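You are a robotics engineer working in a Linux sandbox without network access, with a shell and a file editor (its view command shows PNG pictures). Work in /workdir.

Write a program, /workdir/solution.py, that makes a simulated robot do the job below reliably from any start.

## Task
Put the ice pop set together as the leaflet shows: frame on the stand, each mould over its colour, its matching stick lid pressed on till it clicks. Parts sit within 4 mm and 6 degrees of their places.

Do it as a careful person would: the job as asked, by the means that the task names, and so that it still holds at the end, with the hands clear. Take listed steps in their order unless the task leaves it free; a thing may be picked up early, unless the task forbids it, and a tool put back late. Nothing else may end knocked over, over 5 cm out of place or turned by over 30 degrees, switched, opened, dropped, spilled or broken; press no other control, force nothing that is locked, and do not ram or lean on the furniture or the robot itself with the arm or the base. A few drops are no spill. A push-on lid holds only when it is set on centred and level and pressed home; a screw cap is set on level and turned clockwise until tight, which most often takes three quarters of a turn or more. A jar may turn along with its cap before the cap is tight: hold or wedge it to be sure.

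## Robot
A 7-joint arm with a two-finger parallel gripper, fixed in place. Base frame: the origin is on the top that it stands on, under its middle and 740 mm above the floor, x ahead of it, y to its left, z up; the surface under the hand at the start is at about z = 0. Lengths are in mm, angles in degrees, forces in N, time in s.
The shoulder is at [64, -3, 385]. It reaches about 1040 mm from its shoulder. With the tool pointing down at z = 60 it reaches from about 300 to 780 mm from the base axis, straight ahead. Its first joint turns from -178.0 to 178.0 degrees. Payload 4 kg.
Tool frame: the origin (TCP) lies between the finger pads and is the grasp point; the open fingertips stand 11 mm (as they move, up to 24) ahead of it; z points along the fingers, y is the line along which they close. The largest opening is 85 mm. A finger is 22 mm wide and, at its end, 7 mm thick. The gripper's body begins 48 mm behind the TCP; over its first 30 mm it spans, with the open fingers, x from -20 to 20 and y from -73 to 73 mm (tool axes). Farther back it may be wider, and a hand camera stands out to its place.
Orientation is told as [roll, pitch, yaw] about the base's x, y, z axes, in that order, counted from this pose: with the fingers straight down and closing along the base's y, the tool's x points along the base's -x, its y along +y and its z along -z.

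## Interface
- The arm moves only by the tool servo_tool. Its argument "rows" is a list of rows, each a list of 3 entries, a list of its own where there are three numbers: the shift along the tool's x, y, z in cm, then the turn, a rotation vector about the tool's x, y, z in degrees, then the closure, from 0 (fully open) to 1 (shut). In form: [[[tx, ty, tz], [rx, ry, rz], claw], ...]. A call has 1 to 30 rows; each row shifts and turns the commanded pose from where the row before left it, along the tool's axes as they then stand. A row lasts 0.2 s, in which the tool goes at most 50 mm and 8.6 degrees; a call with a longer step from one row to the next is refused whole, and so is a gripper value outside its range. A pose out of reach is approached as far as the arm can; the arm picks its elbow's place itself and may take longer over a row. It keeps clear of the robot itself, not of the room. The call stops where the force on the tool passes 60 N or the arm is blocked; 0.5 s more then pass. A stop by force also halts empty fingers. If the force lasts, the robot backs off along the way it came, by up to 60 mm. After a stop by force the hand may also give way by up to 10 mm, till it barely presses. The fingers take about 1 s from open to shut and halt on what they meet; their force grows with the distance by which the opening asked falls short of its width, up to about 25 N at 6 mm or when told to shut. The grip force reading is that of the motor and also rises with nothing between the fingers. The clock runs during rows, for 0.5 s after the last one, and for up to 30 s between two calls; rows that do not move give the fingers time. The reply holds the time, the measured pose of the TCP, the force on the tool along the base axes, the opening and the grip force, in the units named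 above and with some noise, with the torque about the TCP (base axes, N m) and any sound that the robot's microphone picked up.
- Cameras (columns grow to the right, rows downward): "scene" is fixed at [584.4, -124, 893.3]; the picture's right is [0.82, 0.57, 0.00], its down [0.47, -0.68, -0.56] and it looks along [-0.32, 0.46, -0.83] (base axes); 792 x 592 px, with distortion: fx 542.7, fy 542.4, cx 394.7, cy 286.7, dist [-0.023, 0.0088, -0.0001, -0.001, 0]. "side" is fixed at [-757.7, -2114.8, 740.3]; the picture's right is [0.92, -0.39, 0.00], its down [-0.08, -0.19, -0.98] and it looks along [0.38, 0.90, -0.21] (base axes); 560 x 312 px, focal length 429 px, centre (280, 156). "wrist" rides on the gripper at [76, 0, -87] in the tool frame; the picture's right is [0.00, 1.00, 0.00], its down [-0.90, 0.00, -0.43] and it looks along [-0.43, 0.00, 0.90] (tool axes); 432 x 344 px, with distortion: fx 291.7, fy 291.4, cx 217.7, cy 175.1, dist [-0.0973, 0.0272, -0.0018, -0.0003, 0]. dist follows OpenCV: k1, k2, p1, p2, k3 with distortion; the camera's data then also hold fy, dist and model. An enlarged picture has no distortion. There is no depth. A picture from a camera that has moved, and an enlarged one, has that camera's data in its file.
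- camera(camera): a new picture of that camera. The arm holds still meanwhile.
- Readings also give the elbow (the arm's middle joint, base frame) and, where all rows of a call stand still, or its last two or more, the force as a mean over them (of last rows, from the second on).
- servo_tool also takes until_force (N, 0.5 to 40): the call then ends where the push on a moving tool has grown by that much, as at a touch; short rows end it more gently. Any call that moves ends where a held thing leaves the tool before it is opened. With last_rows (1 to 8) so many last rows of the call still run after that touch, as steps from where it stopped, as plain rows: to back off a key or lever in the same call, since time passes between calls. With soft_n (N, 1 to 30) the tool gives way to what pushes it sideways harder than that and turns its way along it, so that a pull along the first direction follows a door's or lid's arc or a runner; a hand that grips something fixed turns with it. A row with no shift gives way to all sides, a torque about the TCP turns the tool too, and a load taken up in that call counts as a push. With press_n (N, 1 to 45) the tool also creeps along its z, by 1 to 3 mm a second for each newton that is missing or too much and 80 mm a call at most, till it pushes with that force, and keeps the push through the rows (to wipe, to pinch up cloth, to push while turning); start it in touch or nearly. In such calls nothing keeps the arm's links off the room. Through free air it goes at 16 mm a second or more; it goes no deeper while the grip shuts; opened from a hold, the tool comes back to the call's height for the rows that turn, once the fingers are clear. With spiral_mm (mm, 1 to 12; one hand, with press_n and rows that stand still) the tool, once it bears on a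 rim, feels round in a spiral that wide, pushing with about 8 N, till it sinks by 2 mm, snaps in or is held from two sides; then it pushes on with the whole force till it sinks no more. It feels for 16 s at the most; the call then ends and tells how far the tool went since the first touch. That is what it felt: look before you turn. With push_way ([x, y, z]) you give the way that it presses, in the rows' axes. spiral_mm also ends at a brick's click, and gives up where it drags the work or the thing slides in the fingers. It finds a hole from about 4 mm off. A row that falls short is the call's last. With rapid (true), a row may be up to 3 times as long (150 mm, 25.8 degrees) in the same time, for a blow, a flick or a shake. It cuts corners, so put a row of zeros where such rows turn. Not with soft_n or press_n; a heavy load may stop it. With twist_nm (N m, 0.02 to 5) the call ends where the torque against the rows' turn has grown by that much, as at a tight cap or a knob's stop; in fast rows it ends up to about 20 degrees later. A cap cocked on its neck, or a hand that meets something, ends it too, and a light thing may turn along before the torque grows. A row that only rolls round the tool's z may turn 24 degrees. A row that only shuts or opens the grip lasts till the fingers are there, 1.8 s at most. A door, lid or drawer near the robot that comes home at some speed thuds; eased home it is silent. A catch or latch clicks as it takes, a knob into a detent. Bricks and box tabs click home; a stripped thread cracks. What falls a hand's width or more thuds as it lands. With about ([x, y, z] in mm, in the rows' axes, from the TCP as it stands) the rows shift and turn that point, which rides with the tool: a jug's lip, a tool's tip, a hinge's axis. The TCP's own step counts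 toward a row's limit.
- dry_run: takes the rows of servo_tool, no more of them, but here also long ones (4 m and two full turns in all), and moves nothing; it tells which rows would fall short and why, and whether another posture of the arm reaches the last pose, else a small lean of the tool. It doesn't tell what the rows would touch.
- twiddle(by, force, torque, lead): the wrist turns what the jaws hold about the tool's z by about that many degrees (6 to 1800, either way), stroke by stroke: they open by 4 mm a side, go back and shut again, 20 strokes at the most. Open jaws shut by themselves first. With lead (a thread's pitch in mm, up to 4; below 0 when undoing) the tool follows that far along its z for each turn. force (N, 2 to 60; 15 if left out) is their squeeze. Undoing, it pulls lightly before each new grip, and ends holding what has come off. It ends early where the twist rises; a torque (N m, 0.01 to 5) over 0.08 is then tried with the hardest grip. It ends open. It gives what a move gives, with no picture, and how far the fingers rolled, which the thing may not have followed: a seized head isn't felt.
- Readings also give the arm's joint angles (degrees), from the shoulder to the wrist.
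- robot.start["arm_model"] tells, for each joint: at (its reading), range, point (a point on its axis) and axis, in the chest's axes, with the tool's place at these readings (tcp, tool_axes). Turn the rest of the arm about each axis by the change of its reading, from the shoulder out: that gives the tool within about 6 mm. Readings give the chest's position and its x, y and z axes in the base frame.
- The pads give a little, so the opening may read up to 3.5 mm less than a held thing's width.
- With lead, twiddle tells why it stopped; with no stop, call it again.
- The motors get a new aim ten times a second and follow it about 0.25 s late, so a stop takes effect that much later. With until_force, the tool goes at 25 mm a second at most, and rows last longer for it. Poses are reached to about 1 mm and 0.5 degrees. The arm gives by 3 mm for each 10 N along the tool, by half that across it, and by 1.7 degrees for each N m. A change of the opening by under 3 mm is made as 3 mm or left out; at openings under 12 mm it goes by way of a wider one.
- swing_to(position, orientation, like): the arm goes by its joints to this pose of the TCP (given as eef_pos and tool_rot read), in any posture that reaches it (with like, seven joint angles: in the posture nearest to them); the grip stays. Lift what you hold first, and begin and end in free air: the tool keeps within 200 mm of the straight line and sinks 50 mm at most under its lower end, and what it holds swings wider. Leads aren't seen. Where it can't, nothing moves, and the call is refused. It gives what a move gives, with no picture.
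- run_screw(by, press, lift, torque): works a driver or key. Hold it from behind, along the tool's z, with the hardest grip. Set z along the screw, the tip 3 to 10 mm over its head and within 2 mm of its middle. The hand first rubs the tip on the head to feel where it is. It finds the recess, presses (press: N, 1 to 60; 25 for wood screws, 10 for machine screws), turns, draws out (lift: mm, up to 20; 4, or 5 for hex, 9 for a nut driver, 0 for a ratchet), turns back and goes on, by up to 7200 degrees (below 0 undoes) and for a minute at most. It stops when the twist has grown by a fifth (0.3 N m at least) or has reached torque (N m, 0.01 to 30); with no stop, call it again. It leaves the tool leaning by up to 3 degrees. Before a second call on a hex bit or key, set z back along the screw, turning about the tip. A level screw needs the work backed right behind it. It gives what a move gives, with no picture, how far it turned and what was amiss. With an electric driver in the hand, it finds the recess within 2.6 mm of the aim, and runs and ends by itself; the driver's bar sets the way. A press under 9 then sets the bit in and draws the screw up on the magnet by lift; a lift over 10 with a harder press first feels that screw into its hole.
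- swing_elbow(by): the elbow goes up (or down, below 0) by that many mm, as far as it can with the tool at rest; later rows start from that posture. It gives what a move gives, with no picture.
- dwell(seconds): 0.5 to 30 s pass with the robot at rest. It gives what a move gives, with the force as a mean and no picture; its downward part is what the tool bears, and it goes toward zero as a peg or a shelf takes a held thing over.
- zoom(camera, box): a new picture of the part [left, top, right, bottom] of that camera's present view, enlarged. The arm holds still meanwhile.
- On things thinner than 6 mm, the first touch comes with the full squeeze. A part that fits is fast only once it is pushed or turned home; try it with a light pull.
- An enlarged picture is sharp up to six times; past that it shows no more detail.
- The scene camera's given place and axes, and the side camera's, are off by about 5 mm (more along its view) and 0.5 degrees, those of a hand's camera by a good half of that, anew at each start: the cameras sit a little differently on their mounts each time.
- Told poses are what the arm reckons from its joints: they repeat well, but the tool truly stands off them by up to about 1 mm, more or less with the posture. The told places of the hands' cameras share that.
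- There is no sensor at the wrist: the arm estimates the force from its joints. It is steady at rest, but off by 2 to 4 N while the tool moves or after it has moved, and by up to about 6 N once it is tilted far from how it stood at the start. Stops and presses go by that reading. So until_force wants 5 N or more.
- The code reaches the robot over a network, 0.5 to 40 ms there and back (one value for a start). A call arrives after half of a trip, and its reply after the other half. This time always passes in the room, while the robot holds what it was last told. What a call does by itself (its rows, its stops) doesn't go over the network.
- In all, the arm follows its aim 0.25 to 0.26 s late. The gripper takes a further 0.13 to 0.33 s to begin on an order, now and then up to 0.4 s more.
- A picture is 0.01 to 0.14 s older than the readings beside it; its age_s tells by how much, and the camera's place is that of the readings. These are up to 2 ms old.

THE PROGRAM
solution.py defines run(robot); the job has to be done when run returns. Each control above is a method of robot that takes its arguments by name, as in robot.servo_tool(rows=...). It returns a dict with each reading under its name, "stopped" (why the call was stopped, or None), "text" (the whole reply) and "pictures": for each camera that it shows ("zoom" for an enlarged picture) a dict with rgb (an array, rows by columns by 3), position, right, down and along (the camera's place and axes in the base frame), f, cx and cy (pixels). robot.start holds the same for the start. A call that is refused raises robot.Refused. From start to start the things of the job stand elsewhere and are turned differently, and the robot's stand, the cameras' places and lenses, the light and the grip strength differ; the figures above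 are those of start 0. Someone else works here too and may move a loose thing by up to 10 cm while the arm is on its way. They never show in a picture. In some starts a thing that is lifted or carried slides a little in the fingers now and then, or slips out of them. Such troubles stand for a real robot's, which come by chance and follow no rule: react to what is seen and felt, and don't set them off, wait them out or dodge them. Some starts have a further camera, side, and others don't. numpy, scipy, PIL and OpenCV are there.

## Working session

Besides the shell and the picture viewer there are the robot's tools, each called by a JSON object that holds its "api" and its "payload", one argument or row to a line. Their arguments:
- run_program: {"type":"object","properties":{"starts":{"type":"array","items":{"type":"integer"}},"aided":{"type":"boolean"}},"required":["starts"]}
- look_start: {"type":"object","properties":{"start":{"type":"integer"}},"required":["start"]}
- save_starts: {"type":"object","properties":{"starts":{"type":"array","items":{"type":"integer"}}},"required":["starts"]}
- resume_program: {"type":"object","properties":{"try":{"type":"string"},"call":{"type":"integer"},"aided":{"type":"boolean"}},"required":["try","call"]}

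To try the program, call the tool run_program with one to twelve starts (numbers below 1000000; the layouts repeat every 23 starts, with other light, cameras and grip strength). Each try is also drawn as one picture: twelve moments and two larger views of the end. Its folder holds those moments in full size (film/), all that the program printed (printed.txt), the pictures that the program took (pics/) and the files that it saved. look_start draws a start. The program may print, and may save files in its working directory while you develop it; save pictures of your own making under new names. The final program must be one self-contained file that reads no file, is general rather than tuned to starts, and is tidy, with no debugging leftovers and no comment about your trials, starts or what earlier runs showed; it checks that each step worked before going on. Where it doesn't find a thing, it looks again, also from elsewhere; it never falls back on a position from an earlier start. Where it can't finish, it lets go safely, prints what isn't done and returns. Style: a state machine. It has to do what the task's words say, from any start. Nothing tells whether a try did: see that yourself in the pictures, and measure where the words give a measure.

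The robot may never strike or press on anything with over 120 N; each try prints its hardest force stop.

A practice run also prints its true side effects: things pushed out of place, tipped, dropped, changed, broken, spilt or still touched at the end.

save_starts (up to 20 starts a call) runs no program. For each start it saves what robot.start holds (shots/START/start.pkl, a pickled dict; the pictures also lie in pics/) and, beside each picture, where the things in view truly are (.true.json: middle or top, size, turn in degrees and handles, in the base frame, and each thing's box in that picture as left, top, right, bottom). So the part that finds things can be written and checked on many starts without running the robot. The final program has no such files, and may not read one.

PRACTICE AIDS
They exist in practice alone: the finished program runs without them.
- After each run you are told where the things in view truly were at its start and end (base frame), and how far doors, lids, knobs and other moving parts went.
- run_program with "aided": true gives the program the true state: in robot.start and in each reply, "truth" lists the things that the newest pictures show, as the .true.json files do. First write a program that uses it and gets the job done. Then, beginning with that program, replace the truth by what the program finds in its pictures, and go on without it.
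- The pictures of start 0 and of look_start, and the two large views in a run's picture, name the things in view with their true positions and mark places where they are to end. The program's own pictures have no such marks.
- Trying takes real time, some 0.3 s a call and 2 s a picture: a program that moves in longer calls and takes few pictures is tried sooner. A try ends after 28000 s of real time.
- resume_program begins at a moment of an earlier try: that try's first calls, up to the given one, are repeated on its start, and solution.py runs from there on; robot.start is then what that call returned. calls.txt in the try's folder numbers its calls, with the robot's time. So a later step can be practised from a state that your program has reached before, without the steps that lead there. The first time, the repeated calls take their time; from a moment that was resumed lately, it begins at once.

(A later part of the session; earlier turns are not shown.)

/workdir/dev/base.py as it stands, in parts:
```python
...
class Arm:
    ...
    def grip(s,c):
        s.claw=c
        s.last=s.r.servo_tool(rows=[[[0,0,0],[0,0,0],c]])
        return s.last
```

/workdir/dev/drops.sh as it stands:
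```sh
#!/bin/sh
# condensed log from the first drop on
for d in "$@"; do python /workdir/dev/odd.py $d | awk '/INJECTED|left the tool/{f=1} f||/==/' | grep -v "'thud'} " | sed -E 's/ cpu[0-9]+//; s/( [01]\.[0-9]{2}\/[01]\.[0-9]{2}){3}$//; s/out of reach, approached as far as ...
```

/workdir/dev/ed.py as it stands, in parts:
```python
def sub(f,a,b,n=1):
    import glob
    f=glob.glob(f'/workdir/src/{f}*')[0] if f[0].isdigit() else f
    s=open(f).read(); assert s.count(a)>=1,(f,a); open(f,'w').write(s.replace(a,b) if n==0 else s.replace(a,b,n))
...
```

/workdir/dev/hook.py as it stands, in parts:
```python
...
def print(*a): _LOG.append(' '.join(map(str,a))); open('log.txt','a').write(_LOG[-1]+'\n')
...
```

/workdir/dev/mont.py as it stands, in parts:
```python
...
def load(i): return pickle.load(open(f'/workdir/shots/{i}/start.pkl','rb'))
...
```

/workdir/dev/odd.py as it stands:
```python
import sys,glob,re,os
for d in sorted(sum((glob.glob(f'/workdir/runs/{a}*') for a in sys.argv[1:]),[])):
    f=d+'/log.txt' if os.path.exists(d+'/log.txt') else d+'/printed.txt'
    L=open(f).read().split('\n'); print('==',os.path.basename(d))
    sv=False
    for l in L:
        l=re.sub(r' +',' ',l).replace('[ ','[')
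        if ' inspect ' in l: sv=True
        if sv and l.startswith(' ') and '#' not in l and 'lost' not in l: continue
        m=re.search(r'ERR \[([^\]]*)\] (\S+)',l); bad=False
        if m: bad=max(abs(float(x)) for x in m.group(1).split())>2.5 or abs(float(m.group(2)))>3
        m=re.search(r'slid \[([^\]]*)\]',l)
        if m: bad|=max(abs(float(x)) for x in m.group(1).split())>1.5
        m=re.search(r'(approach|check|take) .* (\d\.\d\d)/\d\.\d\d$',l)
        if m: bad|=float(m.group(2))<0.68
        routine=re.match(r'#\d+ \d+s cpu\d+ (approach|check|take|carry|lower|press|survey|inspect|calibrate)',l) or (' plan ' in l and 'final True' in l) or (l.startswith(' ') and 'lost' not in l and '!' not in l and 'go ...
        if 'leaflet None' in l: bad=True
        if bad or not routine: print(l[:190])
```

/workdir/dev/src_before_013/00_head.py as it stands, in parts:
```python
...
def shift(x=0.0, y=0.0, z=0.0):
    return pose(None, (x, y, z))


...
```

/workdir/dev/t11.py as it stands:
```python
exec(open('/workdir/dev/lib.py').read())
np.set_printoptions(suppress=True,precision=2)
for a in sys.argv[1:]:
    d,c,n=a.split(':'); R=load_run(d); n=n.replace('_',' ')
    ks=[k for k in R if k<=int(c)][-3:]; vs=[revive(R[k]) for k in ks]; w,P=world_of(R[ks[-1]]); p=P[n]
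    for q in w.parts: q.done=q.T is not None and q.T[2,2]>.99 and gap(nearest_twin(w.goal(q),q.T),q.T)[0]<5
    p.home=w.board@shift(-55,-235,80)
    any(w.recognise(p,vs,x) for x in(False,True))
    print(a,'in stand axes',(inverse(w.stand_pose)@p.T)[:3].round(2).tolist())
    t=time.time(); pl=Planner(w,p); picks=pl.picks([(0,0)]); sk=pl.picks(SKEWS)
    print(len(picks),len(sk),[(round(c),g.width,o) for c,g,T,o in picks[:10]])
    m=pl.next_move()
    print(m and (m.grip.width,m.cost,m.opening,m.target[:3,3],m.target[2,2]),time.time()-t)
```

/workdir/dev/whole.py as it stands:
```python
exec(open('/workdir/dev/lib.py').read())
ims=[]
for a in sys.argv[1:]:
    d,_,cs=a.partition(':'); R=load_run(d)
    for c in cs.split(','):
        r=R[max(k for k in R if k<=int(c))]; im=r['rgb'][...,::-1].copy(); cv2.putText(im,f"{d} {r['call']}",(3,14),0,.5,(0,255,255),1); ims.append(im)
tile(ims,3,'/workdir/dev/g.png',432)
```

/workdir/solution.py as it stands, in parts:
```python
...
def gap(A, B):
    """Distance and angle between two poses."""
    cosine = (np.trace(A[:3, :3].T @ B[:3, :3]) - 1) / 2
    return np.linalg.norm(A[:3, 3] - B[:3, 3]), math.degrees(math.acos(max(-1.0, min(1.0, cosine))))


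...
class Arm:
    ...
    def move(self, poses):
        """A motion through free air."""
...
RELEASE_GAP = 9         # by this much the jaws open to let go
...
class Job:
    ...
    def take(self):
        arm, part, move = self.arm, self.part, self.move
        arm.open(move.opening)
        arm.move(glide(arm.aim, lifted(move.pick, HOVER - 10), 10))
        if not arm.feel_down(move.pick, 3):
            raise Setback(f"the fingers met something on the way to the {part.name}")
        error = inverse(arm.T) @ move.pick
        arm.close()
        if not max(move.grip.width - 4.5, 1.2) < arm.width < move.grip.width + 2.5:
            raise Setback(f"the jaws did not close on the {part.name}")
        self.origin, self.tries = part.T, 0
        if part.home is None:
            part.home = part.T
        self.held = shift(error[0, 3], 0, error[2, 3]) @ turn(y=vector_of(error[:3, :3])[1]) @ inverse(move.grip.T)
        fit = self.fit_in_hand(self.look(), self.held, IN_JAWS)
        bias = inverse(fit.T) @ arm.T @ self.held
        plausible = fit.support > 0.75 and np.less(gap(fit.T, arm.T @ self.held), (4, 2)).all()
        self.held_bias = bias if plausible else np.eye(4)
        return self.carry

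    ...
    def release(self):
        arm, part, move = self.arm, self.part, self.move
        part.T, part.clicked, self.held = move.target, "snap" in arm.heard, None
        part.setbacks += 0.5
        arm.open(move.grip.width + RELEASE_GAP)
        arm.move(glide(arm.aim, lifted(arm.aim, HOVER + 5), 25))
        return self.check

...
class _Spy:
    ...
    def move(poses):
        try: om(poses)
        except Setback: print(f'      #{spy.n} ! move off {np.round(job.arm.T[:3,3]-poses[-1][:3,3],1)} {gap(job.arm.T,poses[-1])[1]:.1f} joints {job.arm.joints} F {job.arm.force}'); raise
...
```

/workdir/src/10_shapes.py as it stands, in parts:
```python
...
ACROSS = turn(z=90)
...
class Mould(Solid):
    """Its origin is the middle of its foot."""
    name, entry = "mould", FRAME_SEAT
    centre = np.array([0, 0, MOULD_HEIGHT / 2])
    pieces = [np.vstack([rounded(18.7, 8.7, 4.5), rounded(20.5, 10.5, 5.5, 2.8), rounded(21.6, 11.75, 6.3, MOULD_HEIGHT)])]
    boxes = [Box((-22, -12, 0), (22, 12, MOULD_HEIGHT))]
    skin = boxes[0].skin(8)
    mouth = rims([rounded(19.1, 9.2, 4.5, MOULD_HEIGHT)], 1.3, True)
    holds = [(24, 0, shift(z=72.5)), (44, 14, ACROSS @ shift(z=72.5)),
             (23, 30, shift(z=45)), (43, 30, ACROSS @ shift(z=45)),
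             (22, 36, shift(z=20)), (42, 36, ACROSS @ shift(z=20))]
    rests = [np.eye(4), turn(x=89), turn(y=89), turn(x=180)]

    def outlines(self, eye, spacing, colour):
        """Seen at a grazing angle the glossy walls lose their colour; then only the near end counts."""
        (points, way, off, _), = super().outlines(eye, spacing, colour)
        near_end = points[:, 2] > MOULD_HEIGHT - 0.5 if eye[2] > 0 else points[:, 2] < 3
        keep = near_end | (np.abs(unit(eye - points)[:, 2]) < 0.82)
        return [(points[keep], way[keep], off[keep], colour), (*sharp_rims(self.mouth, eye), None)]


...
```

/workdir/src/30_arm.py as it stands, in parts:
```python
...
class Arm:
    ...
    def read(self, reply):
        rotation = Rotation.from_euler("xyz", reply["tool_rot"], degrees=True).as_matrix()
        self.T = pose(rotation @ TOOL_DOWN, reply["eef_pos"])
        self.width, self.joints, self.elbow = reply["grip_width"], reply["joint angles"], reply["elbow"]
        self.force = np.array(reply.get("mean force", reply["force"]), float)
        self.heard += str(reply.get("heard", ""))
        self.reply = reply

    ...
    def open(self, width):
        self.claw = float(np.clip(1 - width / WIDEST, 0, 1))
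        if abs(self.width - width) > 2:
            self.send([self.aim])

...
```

```bash
cd /workdir; cat dev/ed.py; python3 - <<'E'
exec(open('/workdir/dev/ed.py').read())
sub('10','''             (22, 36, shift(z=20)), (42, 36, ACROSS @ shift(z=20))]
''','''             (22, 36, shift(z=20)), (42, 36, ACROSS @ shift(z=20))]
    holds += [(43, 70, ACROSS @ shift(z=z)) for z in (4, 12, 28, 36, 54, 63, 81)]
''')
E
python3 dev/t11.py 016_start4:463:green_mould 016_start14:108:yellow_mould
```

```text
def sub(f,a,b,n=1):
    import glob
    f=glob.glob(f'/workdir/src/{f}*')[0] if f[0].isdigit() else f
    s=open(f).read(); assert s.count(a)>=1,(f,a); open(f,'w').write(s.replace(a,b) if n==0 else s.replace(a,b,n))
def between(f,a,b,new):
    import glob
    f=glob.glob(f'/workdir/src/{f}*')[0] if f[0].isdigit() else f
    s=open(f).read(); i=s.index(a); j=s.index(b,i) if b else len(s); open(f,'w').write(s[:i]+new+s[j:])Traceback (most recent call last):
  File "/workdir/dev/t11.py", line 6, in <module>
    for q in w.parts: q.done=q.T is not None and q.T[2,2]>.99 and gap(nearest_twin(w.goal(q),q.T),q.T)[0]<5
                                                                                   ~~~~~~^^^
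  File "/workdir/src/40_world.py", line 98, in goal
    return self.moulds[part.colour].T @ shift(z=MOULD_HEIGHT)
           ~~~~~~~~~~~~~~~~~~~~~~~~~~~^~~~~~~~~~~~~~~~~~~~~~~
ValueError: matmul: Input operand 0 does not have enough dimensions (has 0, gufunc core with signature (n?,k),(k,m?)->(n?,m?) requires 1)
```

```bash
cd /workdir; sed -i 's/q.done=q.T is not None and q.T\[2,2\]>.99 and/q.done=q.T is not None and (w.base(q) is None or w.base(q).T is not None) and q.T[2,2]>.99 and/' dev/t11.py; python3 dev/t11.py 016_start4:463:green_mould 016_start14:108:yellow_mould; cat dev/t4.py
```

```text
016_start4:463:green_mould in stand axes [[0.02, -0.01, 1.0, -292.0], [0.93, 0.35, -0.02, 133.16], [-0.35, 0.93, 0.02, 8.65]]
1 4 [(140, 43, 65)]
(43, np.float64(224.6243406486925), 65, array([424.81, 482.75,  24.45]), np.float64(0.0174524064372836)) 25.28352427482605
016_start14:108:yellow_mould in stand axes [[0.05, -0.03, 1.0, 4.9], [0.97, -0.24, -0.05, 109.42], [0.24, 0.97, 0.02, 7.95]]
0 60 []
(44, np.float64(206.33749415958738), 58, array([425.15, 481.94,  24.45]), np.float64(0.0174524064372836)) 54.43932819366455
src=open('/workdir/dev/t2.py').read().split("if __name__")[0]; exec(src)
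kind,seed,N=sys.argv[1],int(sys.argv[2]),int(sys.argv[3]); rng=np.random.default_rng(seed); bad=0
for n in range(N):
    i=int(rng.integers(23)); w=true_world(i); k=int(rng.integers(6))+(1 if kind=='m' else 7)
    for p in w.parts[:k]: p.T=w.goal(p)
    p=w.parts[k]; a,b=p.T[:3,3].copy(),w.goal(p)[:3,3]
    while True:
        xy=a+(b-a)*rng.random()+rng.normal(0,45,3)
        rest=p.shape.rests[1 if kind=='l' else rng.choice([1,1,1,2,0])]
        T=shift(*xy[:2])@turn(z=rng.random()*360)@rest@shift(*-p.shape.centre)
        obs=w.obstacles(p); ok=False
        for z in (0,14,66,72):
            U=lifted(T,z-apply(T,np.vstack(p.shape.pieces))[:,2].min())
            if clearance(apply(lifted(U,1.5),p.shape.skin),obs,2)>0 and clearance(apply(U,p.shape.centre)[None]*(1,1,0)+(0,0,z),obs,2)<.5: ok=True;break
        if ok: break
    p.home=p.T; p.T=U; out=f"{i} {p.name} at {np.round(apply(inverse(w.board),p.middle()))} axis {heading((inverse(w.board)@U)[:3,2]):.0f}/{angle_between(U[:3,2],UP):.0f}:"
    for s in range(4):
        t=time.time(); m=Planner(w,p).next_move()
        if m is None: out+=f' NONE {time.time()-t:.0f}s'; bad+=1; break
        g=m.grip; out+=f" w{g.width} h{g.T[2,3]:.0f} lean{angle_between(g.T[:3,2],-UP):.0f} tilt{angle_between(m.pick[:3,2],-UP):.0f} o{m.opening} c{m.cost:.0f} {time.time()-t:.0f}s z{m.target[2,3]:.0f}|"
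        p.T=m.target
        if m.final or (kind=='l' and m.target[2,2]>.9): break
    print(out,flush=True)
print('bad',bad,'of',N)
```

```bash
cd /workdir; python3 - <<'E'
exec(open('/workdir/dev/ed.py').read())
sub('60','''        if not max(move.grip.width - 4.5, 1.2) < arm.width < move.grip.width + 2.5:
''','''        askew = gap(move.pick, part.T @ move.grip.T)[1] > 6         # then the jaws may hold it across its corners
        if not max(move.grip.width - 4.5, 1.2) < arm.width < move.grip.width + (9 if askew else 2.5):
''')
sub('60','''        arm.open(move.grip.width + RELEASE_GAP)
''','''        arm.open(max(move.grip.width, arm.width - 2) + RELEASE_GAP)
''')
E
cat dev/build.sh; dev/build.sh; grep -n "^_LOG" solution.py
```

```text
#!/bin/sh
cd /workdir
if [ "$1" = final ]; then cat src/*.py > solution.py; else cat src/*.py dev/hook.py > solution.py; fi
python -c "import solution" && wc -l solution.py
1831 solution.py
1732:_LOG=[]; DROP={"mould":0.55,"frame":0.7}; DROP_SEED=0
```

{"api": "run_program", "payload": {
  "starts": [4,14,1,9,17,20],
  "aided": true
}}

```text
start 4: the program ran to its end; ended at 665 s after 570 calls; force stops 0; side effects: none; picture: runs/018_start4/film.png
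truly, at the start (base frame, mm): white frame middle [455.0, 320.0, 34.0], turned -90.0 degrees; red pop mould middle [495.0, 581.0, 57.0], turned 102.0 degrees; orange pop mould middle [252.0, 543.0, 57.0], turned 88.0 degrees; yellow pop mould middle [506.0, 647.0, 57.0], turned 100.0 degrees; green pop mould middle [384.0, 689.0, 57.0], turned 23.0 degrees; blue pop mould middle [466.0, 699.0, 57.0], turned -174.0 degrees; purple pop mould middle [219.0, 599.0, 57.0], turned 166.0 degrees; red stick lid middle [295.0, 0.0, 66.0], turned -90.0 degrees; orange stick lid middle [445.0, 85.0, 66.0], turned -90.0 degrees; yellow stick lid middle [370.0, 85.0, 66.0], turned -90.0 degrees; green stick lid middle [445.0, 0.0, 66.0], turned -90.0 degrees; blue stick lid middle [295.0, 85.0, 66.0], turned -90.0 degrees; purple stick lid middle [370.0, 0.0, 66.0], turned -90.0 degrees; leaflet middle [654.0, 337.0, 133.0], turned -91.0 degrees; grey prep board middle [350.0, 320.0, 36.0], turned -90.0 degrees
truly, at the end (base frame, mm): white frame middle [275.0, 320.0, 72.0], turned -90.0 degrees; red pop mould middle [311.0, 387.0, 65.0], turned 90.0 degrees; orange pop mould middle [312.0, 321.0, 65.0], turned 90.0 degrees; yellow pop mould middle [312.0, 251.0, 65.0], turned 90.0 degrees; green pop mould middle [240.0, 388.0, 65.0], turned -90.0 degrees; blue pop mould middle [239.0, 321.0, 65.0], turned 90.0 degrees; purple pop mould middle [239.0, 252.0, 65.0], turned 91.0 degrees; red stick lid middle [311.0, 387.0, 94.0], turned -90.0 degrees; orange stick lid middle [312.0, 321.0, 94.0], turned -90.0 degrees; yellow stick lid middle [312.0, 251.0, 94.0], turned -90.0 degrees; green stick lid middle [240.0, 388.0, 94.0], turned 89.0 degrees; blue stick lid middle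 [239.0, 321.0, 94.0], turned -90.0 degrees; purple stick lid middle [239.0, 252.0, 94.0], turned -90.0 degrees; steel stand middle [275.0, 320.0, 43.0], turned -90.0 degrees; grey prep board middle [350.0, 320.0, 36.0], turned -90.0 degrees; leaflet middle [658.0, 338.0, 133.0], turned -92.0 degrees
The ice pop set is put together.

start 14: the program ran to its end; ended at 609 s after 559 calls; force stops 0; side effects: none; picture: runs/018_start14/film.png
truly, at the start (base frame, mm): white frame middle [455.0, 320.0, 34.0], turned -90.0 degrees; red pop mould middle [407.0, 613.0, 57.0], turned 91.0 degrees; orange pop mould middle [232.0, 572.0, 57.0], turned 11.0 degrees; yellow pop mould middle [432.0, 677.0, 57.0], turned -178.0 degrees; green pop mould middle [496.0, 708.0, 57.0], turned -177.0 degrees; blue pop mould middle [328.0, 707.0, 57.0], turned -87.0 degrees; purple pop mould middle [253.0, 482.0, 57.0], turned 16.0 degrees; red stick lid middle [295.0, 0.0, 66.0], turned -90.0 degrees; orange stick lid middle [445.0, 85.0, 66.0], turned -90.0 degrees; yellow stick lid middle [370.0, 85.0, 66.0], turned -90.0 degrees; green stick lid middle [445.0, 0.0, 66.0], turned -90.0 degrees; blue stick lid middle [295.0, 85.0, 66.0], turned -90.0 degrees; purple stick lid middle [370.0, 0.0, 66.0], turned -90.0 degrees; steel stand middle [275.0, 320.0, 43.0], turned -90.0 degrees; grey prep board middle [350.0, 320.0, 36.0], turned -90.0 degrees; leaflet middle [650.0, 353.0, 133.0], turned -90.0 degrees
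truly, at the end (base frame, mm): white frame middle [274.0, 319.0, 72.0], turned -90.0 degrees; red pop mould middle [311.0, 386.0, 65.0], turned 90.0 degrees; orange pop mould middle [309.0, 320.0, 65.0], turned 90.0 degrees; yellow pop mould middle [309.0, 251.0, 65.0], turned 91.0 degrees; green pop mould middle [239.0, 387.0, 65.0], turned -90.0 degrees; blue pop mould middle [238.0, 318.0, 65.0], turned -90.0 degrees; purple pop mould middle [239.0, 251.0, 65.0], turned 89.0 degrees; red stick lid middle [311.0, 386.0, 94.0], turned -90.0 degrees; orange stick lid middle [309.0, 320.0, 94.0], turned -90.0 degrees; yellow stick lid middle [309.0, 251.0, 94.0], turned -90.0 degrees; green stick lid middle [239.0, 387.0, 94.0], turned 90.0 degrees; blue stick lid middle [238.0, 318.0, 94.0], turned -89.0 degrees; purple stick lid middle [239.0, 251.0, 94.0], turned -90.0 degrees; steel stand middle [275.0, 320.0, 43.0], turned -90.0 degrees; grey prep board middle [350.0, 320.0, 36.0], turned -90.0 degrees; leaflet middle [650.0, 353.0, 133.0], turned -90.0 degrees
The ice pop set is put together.

start 1: the program ran to its end; ended at 645 s after 502 calls; force stops 0; side effects: none; picture: runs/018_start1/film.png
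truly, at the start (base frame, mm): white frame middle [455.0, 220.0, 34.0], turned -90.0 degrees; red pop mould middle [592.0, 547.0, 11.0], turned 100.0 degrees; orange pop mould middle [277.0, 380.0, 57.0], turned 122.0 degrees; yellow pop mould middle [521.0, 481.0, 57.0], turned 66.0 degrees; green pop mould middle [369.0, 611.0, 57.0], turned -172.0 degrees; blue pop mould middle [339.0, 499.0, 57.0], turned 120.0 degrees; purple pop mould middle [256.0, 600.0, 57.0], turned 110.0 degrees; red stick lid middle [295.0, -100.0, 66.0], turned -90.0 degrees; orange stick lid middle [445.0, -15.0, 66.0], turned -90.0 degrees; yellow stick lid middle [370.0, -15.0, 66.0], turned -90.0 degrees; green stick lid middle [445.0, -100.0, 66.0], turned -90.0 degrees; blue stick lid middle [295.0, -15.0, 66.0], turned -90.0 degrees; purple stick lid middle [370.0, -100.0, 66.0], turned -90.0 degrees; grey prep board middle [350.0, 220.0, 36.0], turned -90.0 degrees; leaflet middle [665.0, 276.0, 133.0], turned -90.0 degrees; steel stand middle [275.0, 220.0, 43.0], turned -90.0 degrees
truly, at the end (base frame, mm): white frame middle [275.0, 221.0, 72.0], turned -90.0 degrees; red pop mould middle [355.0, 253.0, 30.0], turned 176.0 degrees; orange pop mould middle [311.0, 220.0, 65.0], turned 90.0 degrees; yellow pop mould middle [311.0, 153.0, 65.0], turned 90.0 degrees; green pop mould middle [239.0, 289.0, 65.0], turned -90.0 degrees; blue pop mould middle [237.0, 221.0, 65.0], turned 90.0 degrees; purple pop mould middle [238.0, 153.0, 65.0], turned -89.0 degrees; red stick lid middle [295.0, -100.0, 66.0], turned -90.0 degrees; orange stick lid middle [311.0, 220.0, 94.0], turned 90.0 degrees; yellow stick lid middle [311.0, 153.0, 94.0], turned 90.0 degrees; green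 stick lid middle [239.0, 289.0, 94.0], turned 90.0 degrees; blue stick lid middle [237.0, 221.0, 94.0], turned -90.0 degrees; purple stick lid middle [238.0, 153.0, 94.0], turned 92.0 degrees; steel stand middle [275.0, 220.0, 43.0], turned -90.0 degrees; grey prep board middle [350.0, 220.0, 36.0], turned -90.0 degrees; leaflet middle [665.0, 276.0, 133.0], turned -90.0 degrees
Not done: red mould, red lid

start 9: the program ran to its end; ended at 683 s after 614 calls; force stops 0; side effects: none; picture: runs/018_start9/film.png
truly, at the start (base frame, mm): white frame middle [455.0, 320.0, 34.0], turned -90.0 degrees; red pop mould middle [311.0, 706.0, 57.0], turned 56.0 degrees; orange pop mould middle [244.0, 683.0, 57.0], turned -45.0 degrees; yellow pop mould middle [608.0, 542.0, 11.0], turned 82.0 degrees; green pop mould middle [336.0, 618.0, 57.0], turned 77.0 degrees; blue pop mould middle [422.0, 790.0, 11.0], turned 174.0 degrees; purple pop mould middle [204.0, 550.0, 57.0], turned -67.0 degrees; red stick lid middle [295.0, 0.0, 66.0], turned -90.0 degrees; orange stick lid middle [445.0, 85.0, 66.0], turned -90.0 degrees; yellow stick lid middle [370.0, 85.0, 66.0], turned -90.0 degrees; green stick lid middle [445.0, 0.0, 66.0], turned -90.0 degrees; blue stick lid middle [295.0, 85.0, 66.0], turned -90.0 degrees; purple stick lid middle [370.0, 0.0, 66.0], turned -90.0 degrees; leaflet middle [660.0, 261.0, 133.0], turned -91.0 degrees; grey prep board middle [350.0, 320.0, 36.0], turned -90.0 degrees; steel stand middle [275.0, 320.0, 43.0], turned -90.0 degrees
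truly, at the end (base frame, mm): white frame middle [276.0, 321.0, 72.0], turned -90.0 degrees; red pop mould middle [312.0, 389.0, 65.0], turned -90.0 degrees; orange pop mould middle [312.0, 320.0, 65.0], turned -90.0 degrees; yellow pop mould middle [313.0, 253.0, 65.0], turned -90.0 degrees; green pop mould middle [240.0, 389.0, 65.0], turned 90.0 degrees; blue pop mould middle [240.0, 322.0, 65.0], turned 90.0 degrees; purple pop mould middle [240.0, 252.0, 65.0], turned -90.0 degrees; red stick lid middle [312.0, 389.0, 94.0], turned -90.0 degrees; orange stick lid middle [312.0, 320.0, 94.0], turned -90.0 degrees; yellow stick lid middle [313.0, 253.0, 94.0], turned -90.0 degrees; green stick lid middle [240.0, 389.0, 94.0], turned 89.0 degrees; blue stick lid middle [240.0, 322.0, 94.0], turned -90.0 degrees; purple stick lid middle [240.0, 252.0, 94.0], turned -90.0 degrees; steel stand middle [275.0, 320.0, 43.0], turned -90.0 degrees; grey prep board middle [350.0, 320.0, 36.0], turned -90.0 degrees; leaflet middle [660.0, 261.0, 133.0], turned -91.0 degrees
The ice pop set is put together.

start 17: the program ran to its end; ended at 695 s after 616 calls; force stops 0; side effects: none; picture: runs/018_start17/film.png
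truly, at the start (base frame, mm): white frame middle [455.0, 220.0, 34.0], turned -90.0 degrees; red pop mould middle [406.0, 614.0, 57.0], turned 30.0 degrees; orange pop mould middle [208.0, 446.0, 57.0], turned 123.0 degrees; yellow pop mould middle [497.0, 620.0, 57.0], turned 128.0 degrees; green pop mould middle [307.0, 624.0, 57.0], turned -92.0 degrees; blue pop mould middle [493.0, 473.0, 57.0], turned -106.0 degrees; purple pop mould middle [204.0, 567.0, 57.0], turned 153.0 degrees; red stick lid middle [295.0, -100.0, 66.0], turned -90.0 degrees; orange stick lid middle [445.0, -15.0, 66.0], turned -90.0 degrees; yellow stick lid middle [370.0, -15.0, 66.0], turned -90.0 degrees; green stick lid middle [445.0, -100.0, 66.0], turned -90.0 degrees; blue stick lid middle [295.0, -15.0, 66.0], turned -90.0 degrees; purple stick lid middle [370.0, -100.0, 66.0], turned -90.0 degrees; steel stand middle [275.0, 220.0, 43.0], turned -90.0 degrees; grey prep board middle [350.0, 220.0, 36.0], turned -90.0 degrees
truly, at the end (base frame, mm): white frame middle [275.0, 221.0, 72.0], turned -90.0 degrees; red pop mould middle [311.0, 290.0, 65.0], turned 91.0 degrees; orange pop mould middle [311.0, 221.0, 65.0], turned 90.0 degrees; yellow pop mould middle [311.0, 153.0, 65.0], turned 90.0 degrees; green pop mould middle [239.0, 289.0, 65.0], turned -90.0 degrees; blue pop mould middle [238.0, 221.0, 65.0], turned 90.0 degrees; purple pop mould middle [239.0, 152.0, 65.0], turned -90.0 degrees; red stick lid middle [311.0, 290.0, 94.0], turned 90.0 degrees; orange stick lid middle [311.0, 221.0, 94.0], turned 90.0 degrees; yellow stick lid middle [311.0, 153.0, 94.0], turned 89.0 degrees; green stick lid middle [239.0, 289.0, 94.0], turned 89.0 degrees; blue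 stick lid middle [238.0, 221.0, 94.0], turned -90.0 degrees; purple stick lid middle [239.0, 152.0, 94.0], turned 90.0 degrees; steel stand middle [275.0, 220.0, 43.0], turned -90.0 degrees; grey prep board middle [350.0, 220.0, 36.0], turned -90.0 degrees; leaflet middle [657.0, 271.0, 133.0], turned -89.0 degrees
The ice pop set is put together.

start 20: the program ran to its end; ended at 598 s after 545 calls; force stops 0; side effects: none; picture: runs/018_start20/film.png
truly, at the start (base frame, mm): white frame middle [455.0, 320.0, 34.0], turned -90.0 degrees; red pop mould middle [418.0, 556.0, 57.0], turned -89.0 degrees; orange pop mould middle [236.0, 637.0, 57.0], turned -158.0 degrees; yellow pop mould middle [488.0, 714.0, 57.0], turned 46.0 degrees; green pop mould middle [389.0, 689.0, 57.0], turned -9.0 degrees; blue pop mould middle [519.0, 615.0, 57.0], turned 43.0 degrees; purple pop mould middle [229.0, 693.0, 57.0], turned 179.0 degrees; red stick lid middle [295.0, 0.0, 66.0], turned -90.0 degrees; orange stick lid middle [445.0, 85.0, 66.0], turned -90.0 degrees; yellow stick lid middle [370.0, 85.0, 66.0], turned -90.0 degrees; green stick lid middle [445.0, 0.0, 66.0], turned -90.0 degrees; blue stick lid middle [295.0, 85.0, 66.0], turned -90.0 degrees; purple stick lid middle [370.0, 0.0, 66.0], turned -90.0 degrees; steel stand middle [275.0, 320.0, 43.0], turned -90.0 degrees
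truly, at the end (base frame, mm): white frame middle [275.0, 321.0, 72.0], turned -90.0 degrees; red pop mould middle [310.0, 387.0, 65.0], turned -90.0 degrees; orange pop mould middle [310.0, 321.0, 65.0], turned -90.0 degrees; yellow pop mould middle [312.0, 253.0, 65.0], turned -90.0 degrees; green pop mould middle [240.0, 388.0, 65.0], turned -90.0 degrees; blue pop mould middle [240.0, 321.0, 65.0], turned -90.0 degrees; purple pop mould middle [240.0, 253.0, 65.0], turned 91.0 degrees; red stick lid middle [310.0, 387.0, 94.0], turned -90.0 degrees; orange stick lid middle [310.0, 321.0, 94.0], turned -90.0 degrees; yellow stick lid middle [312.0, 253.0, 94.0], turned -90.0 degrees; green stick lid middle [240.0, 388.0, 94.0], turned 90.0 degrees; blue stick lid middle [240.0, 321.0, 94.0], turned -90.0 degrees; purple stick lid middle [240.0, 253.0, 94.0], turned -90.0 degrees; steel stand middle [275.0, 320.0, 43.0], turned -90.0 degrees; grey prep board middle [350.0, 320.0, 36.0], turned -90.0 degrees; leaflet middle [646.0, 316.0, 133.0], turned -91.0 degrees
The ice pop set is put together.
```

```bash
cd /workdir; N=45 dev/drops.sh 018_start1 | cut -c1-200; grep -n "MOVED" runs/018_*/log.txt | cut -c1-220 | head -20
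```

```text
== 018_start1
carry: INJECTED drop of frame at row 2 of 9
#63 choose frame [443.2 223.3 34.2] y89.7 t0.1 ERR [0.2 0.3 0.2] -0.3 tilt 0
carry: INJECTED drop of yellow mould at row 6 of 15
#108 choose yellow mould [494.3 396.4 35.2] y58.7 t88.9 ERR [0.3 0.4 0.2] 5.7 tilt 89
#109 plan yellow mould w24 lean75 open46 c61 final False [485. 341. 14.]
#113 approach [494.1 396.2 35.4] y58.3 t88.9 ERR [0.1 0.2 0.4] 5.3 tilt 89 0.91/1.00
carry: INJECTED drop of orange mould at row 5 of 9
#171 choose orange mould [307.3 269.3 108.4] y107.0 t0.1 ERR [0.3 0.3 -0.6] -0.0 tilt 0
#190 plan red mould w42 lean105 open64 c197 final False [463. 378. 24.]
#204 carry slid [-0.8 -0.1 0.2 0. 2.1 -0. ] [484.2 341.8 82.2] y30.2 t87.2 ERR [0.2 0.8 0.2] 0.2 tilt 89 0.89/0.86 0.00/1.00
#209 plan red mould w44 lean50 open66 c77 final False [425. 341. 14.]
carry: INJECTED drop of red mould at row 2 of 8
#253 choose red mould [354.9 252.4 29.7] y-4.1 t89.0 ERR [-0.1 -0.6 -0.3] 0.9 tilt 88
plan: no way to move the red mould was found
#266 choose red mould [354.9 252.8 29.7] y-4.3 t86.0 ERR [-0.1 -0.2 -0.3] 0.7 tilt 88
plan: no way to move the red mould was found
#278 choose red mould [355. 252.5 29.3] y-4.7 t87.8 ERR [0. -0.5 -0.7] 0.3 tilt 88
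plan: no way to move the red mould was found
#290 choose red mould [354.8 252.5 29.6] y-4.0 t87.5 ERR [-0.2 -0.5 -0.4] 1.0 tilt 88
carry: INJECTED drop of purple mould at row 10 of 18
#314 choose purple mould [390.6 338.1 35.1] y-32.2 t89.0 ERR [0.6 0.1 0.1] 6.8 tilt 89
#319 approach [390.7 338. 35.1] y-32.3 t88.9 ERR [0.7 -0. 0.1] 6.7 tilt 89 0.86/1.00
#329 carry slid [-1.4 0. 1.7 -0. 0.7 -0.1] [239.3 150.7 118.7] y-89.6 t0.6 ERR [0.3 -1.3 -0.3] 0.4 tilt 0 0.75/0.76 0.94/0.23
#368 carry slid [0.2 -0.1 -5.9 -0. -0.6 0. ] [238.9 288.5 125.9] y-89.9 t0.6 ERR [-0.1 0.5 0.9] 0.1 tilt 0 0.89/0.62 0.96/0.38
#436 carry slid [1.7 0.1 5. 0. -1.6 0. ] [238.2 153.6 159.8] y-88.3 t1.5 ERR [0.2 0.6 0.8] -0.3 tilt 1 0.90/0.36 0.93/0.23
Not done: red mould, red lid
dry 65s
== 018_start14
carry: INJECTED drop of frame at row 2 of 8
#63 choose frame [397.6 329.4 33.9] y90.7 t0.0 ERR [0.6 0.4 -0.1] -0.3 tilt 0
carry: INJECTED drop of orange mould at row 10 of 16
#128 choose orange mould [415.6 420.9 25.2] y-46.9 t89.0 ERR [0.6 -0.1 0.2] 0.1 tilt 89
#129 plan orange mould w43 lean60 open65 c103 final False [425. 440. 14.]
 #165 ! stopped in row 2: it sank and bears again, or is held from two sides {'the tool went since the first touch': [-1.3, -2.3, -43.6]} [309.9, 
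carry: INJECTED drop of red mould at row 2 of 10
#193 choose red mould [458.9 545.6 38.7] y91.6 t88.3 ERR [-0.1 -0.4 -0.3] -0.4 tilt 89
#194 plan red mould w44 lean90 open66 c160 final False [404. 477. 24.]
#212 plan red mould w44 lean32 open66 c75 final False [425. 440. 14.]
#226 carry slid [-2.9 -0. 3.1 0. 1.8 -0.1] [426.5 437.6 110.3] y30.2 t1.5 ERR [1.5 -2.4 -0.7] 0.2 tilt 0 0.82/0.86 0.42/0.85
carry: INJECTED drop of purple mould at row 3 of 14
#275 choose purple mould [249.4 508.7 24.9] y-169.9 t89.0 ERR [0.4 -0.3 -0.1] 0.1 tilt 89
#276 plan purple mould w42 lean60 open64 c112 final False [425. 440. 14.]
 #293 ! twisted [-15.1, 88.9, -58.3, 110.7, 8.9, -7.0, 88.1] [464.3, -118.2, 399.2]
carry: INJECTED drop of green mould at row 6 of 18
```

```bash
cd /workdir; python3 - <<'E'
import pickle
V=pickle.load(open('runs/018_start4/views.pkl','rb')); last=None
for v in V:
    t=v['truth'].get('leaflet')
    if t and (last is None or abs(t['centre'][0]-last[0])>.3): print(v['call'],t['centre'],t['yaw'],v['part']); last=t['centre']
    if t: lc=v['call']
E
N=40 dev/drops.sh 018_start4 | cut -c1-160; sed -i 's/DROP={"mould":0.55,"frame":0.7}/DROP={}/' dev/hook.py; dev/build.sh
```

```text
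4 [654.0, 337.0, 133.0] -91.0 None
156 [658.0, 338.0, 133.0] -92.0 red mould
== 018_start4
carry: INJECTED drop of frame at row 1 of 8
#63 choose frame [450.4 319. 33.6] y89.9 t0.1 ERR [-0.6 0. -0.4] -0.1 tilt 0
carry: INJECTED drop of red mould at row 1 of 11
#147 choose red mould [581. 585. 11.2] y108.4 t89.0 ERR [-0. 0. 0.2] -0.6 tilt 89
#148 plan red mould w42 lean120 open78 c237 final False [464. 477. 24.]
#162 carry slid [1.9 -0.2 2.4 0.3 1.5 -0.5] [487.2 436.9 80.4] y30.2 t87.5 ERR [0.2 -0.1 -1.6] -0.8 tilt 89 0.86/0.81 0.53/0.83
#167 plan red mould w44 lean40 open66 c78 final False [425. 440. 14.]
#181 carry slid [2.2 0.1 0.9 -0. -2. 0. ] [426.1 439.3 110.7] y29.8 t2.1 ERR [0.1 0.3 -0.3] -0.2 tilt 0 0.95/0.78 0.76/0.82
carry: INJECTED drop of purple mould at row 6 of 15
#230 choose purple mould [230.3 549.4 35.3] y116.8 t89.0 ERR [0.3 0.4 0.3] 3.8 tilt 89
#231 plan purple mould w24 lean75 open46 c68 final False [425. 440. 14.]
 #248 ! twisted [-24.3, 103.4, -68.5, 110.9, 1.5, -2.0, 108.8] [430.0, -176.8, 292.9]
carry: INJECTED drop of blue mould at row 13 of 20
#295 choose blue mould [256.7 321.7 90.5] y26.3 t79.5 ERR [-0.3 0.7 -0.5] 0.3 tilt 80
#296 plan blue mould w43 lean75 open65 c155 final False [485. 440. 14.]
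carry: INJECTED drop of green mould at row 7 of 15
#360 choose green mould [249.8 486.5 25.3] y-76.4 t89.0 ERR [-0.2 -0.5 0.3] -0.4 tilt 89
#361 plan green mould w42 lean120 open48 c245 final False [404. 477. 24.]
#380 plan green mould w44 lean32 open66 c75 final False [425. 440. 14.]
#394 carry slid [-4. -0. 3.5 0. 2.7 0. ] [427.5 437.4 111. ] y29.8 t2.5 ERR [2.5 -3.6 -1. ] -0.2 tilt 0 0.88/0.82 0.83/0.86
The ice pop set is put together.
dry 47s
1831 solution.py
```

```bash
cd /workdir; python3 - <<'E'
import pickle
V=pickle.load(open('runs/018_start4/views.pkl','rb'))
for v in V:
    t=v['truth'].get('leaflet')
    if 125<v['call']<165: print(v['call'],t and t['centre'],v['tool'][:3,3].round(),v['tool'][:3,2].round(2))
E
sed -n '/^#147 /,/^#167 /p' runs/018_start4/log.txt | cut -c1-200; python3 dev/whole.py 018_start4:147,152,156
```

```text
127 [654.0, 337.0, 133.0] [495. 580. 144.] [-0.03  0.13 -0.99]
131 [654.0, 337.0, 133.0] [495. 580. 100.] [-0.03  0.14 -0.99]
138 [654.0, 337.0, 133.0] [421. 513. 320.] [ 0.2   0.28 -0.94]
141 [654.0, 337.0, 133.0] [535. 542. 187.] [ 0.23  0.26 -0.94]
144 [654.0, 337.0, 133.0] [570. 531. 187.] [-0.03  0.34 -0.94]
147 [654.0, 337.0, 133.0] [518. 578. 188.] [ 0.34  0.02 -0.94]
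152 [654.0, 337.0, 133.0] [549. 576.  72.] [ 0.51  0.06 -0.86]
156 [658.0, 338.0, 133.0] [550. 576.  28.] [ 0.51  0.05 -0.86]
161 [658.0, 338.0, 133.0] [469. 469.  98.] [ 0.25 -0.45 -0.86]
#147 163s cpu1 choose red mould [581.  585.   11.2] y108.4 t89.0 ERR [-0.   0.   0.2] -0.6 tilt 89 0.84/1.00 0.67/1.00 0.84/1.00
#148 163s cpu16 plan red mould w42 lean120 open78 c237 final False [464. 477.  24.]
#152 185s cpu0 approach [581.3 584.7  11.1] y108.5 t89.0 ERR [ 0.3 -0.3  0.1] -0.5 tilt 89 0.89/1.00
#156 191s cpu0 take w41.9 bias [-0. -0.  0.  0.  0.  0.] 0.79/0.80
#162 198s cpu1 carry slid [ 1.9 -0.2  2.4  0.3  1.5 -0.5] [487.2 436.9  80.4] y30.2 t87.5 ERR [ 0.2 -0.1 -1.6] -0.8 tilt 89 0.86/0.81 0.53/0.83
#163 202s cpu0 lower left [ 0.1  1.4 -2. ] F [-1.4 -0.9  0.7]
#166 204s cpu0 check [485.1 439.8  25.1] y30.2 t89.0 ERR [ 0.1 -0.2  0.1] 0.2 tilt 89 0.91/1.00
#167 204s cpu2 plan red mould w44 lean40 open66 c78 final False [425. 440.  14.]
```

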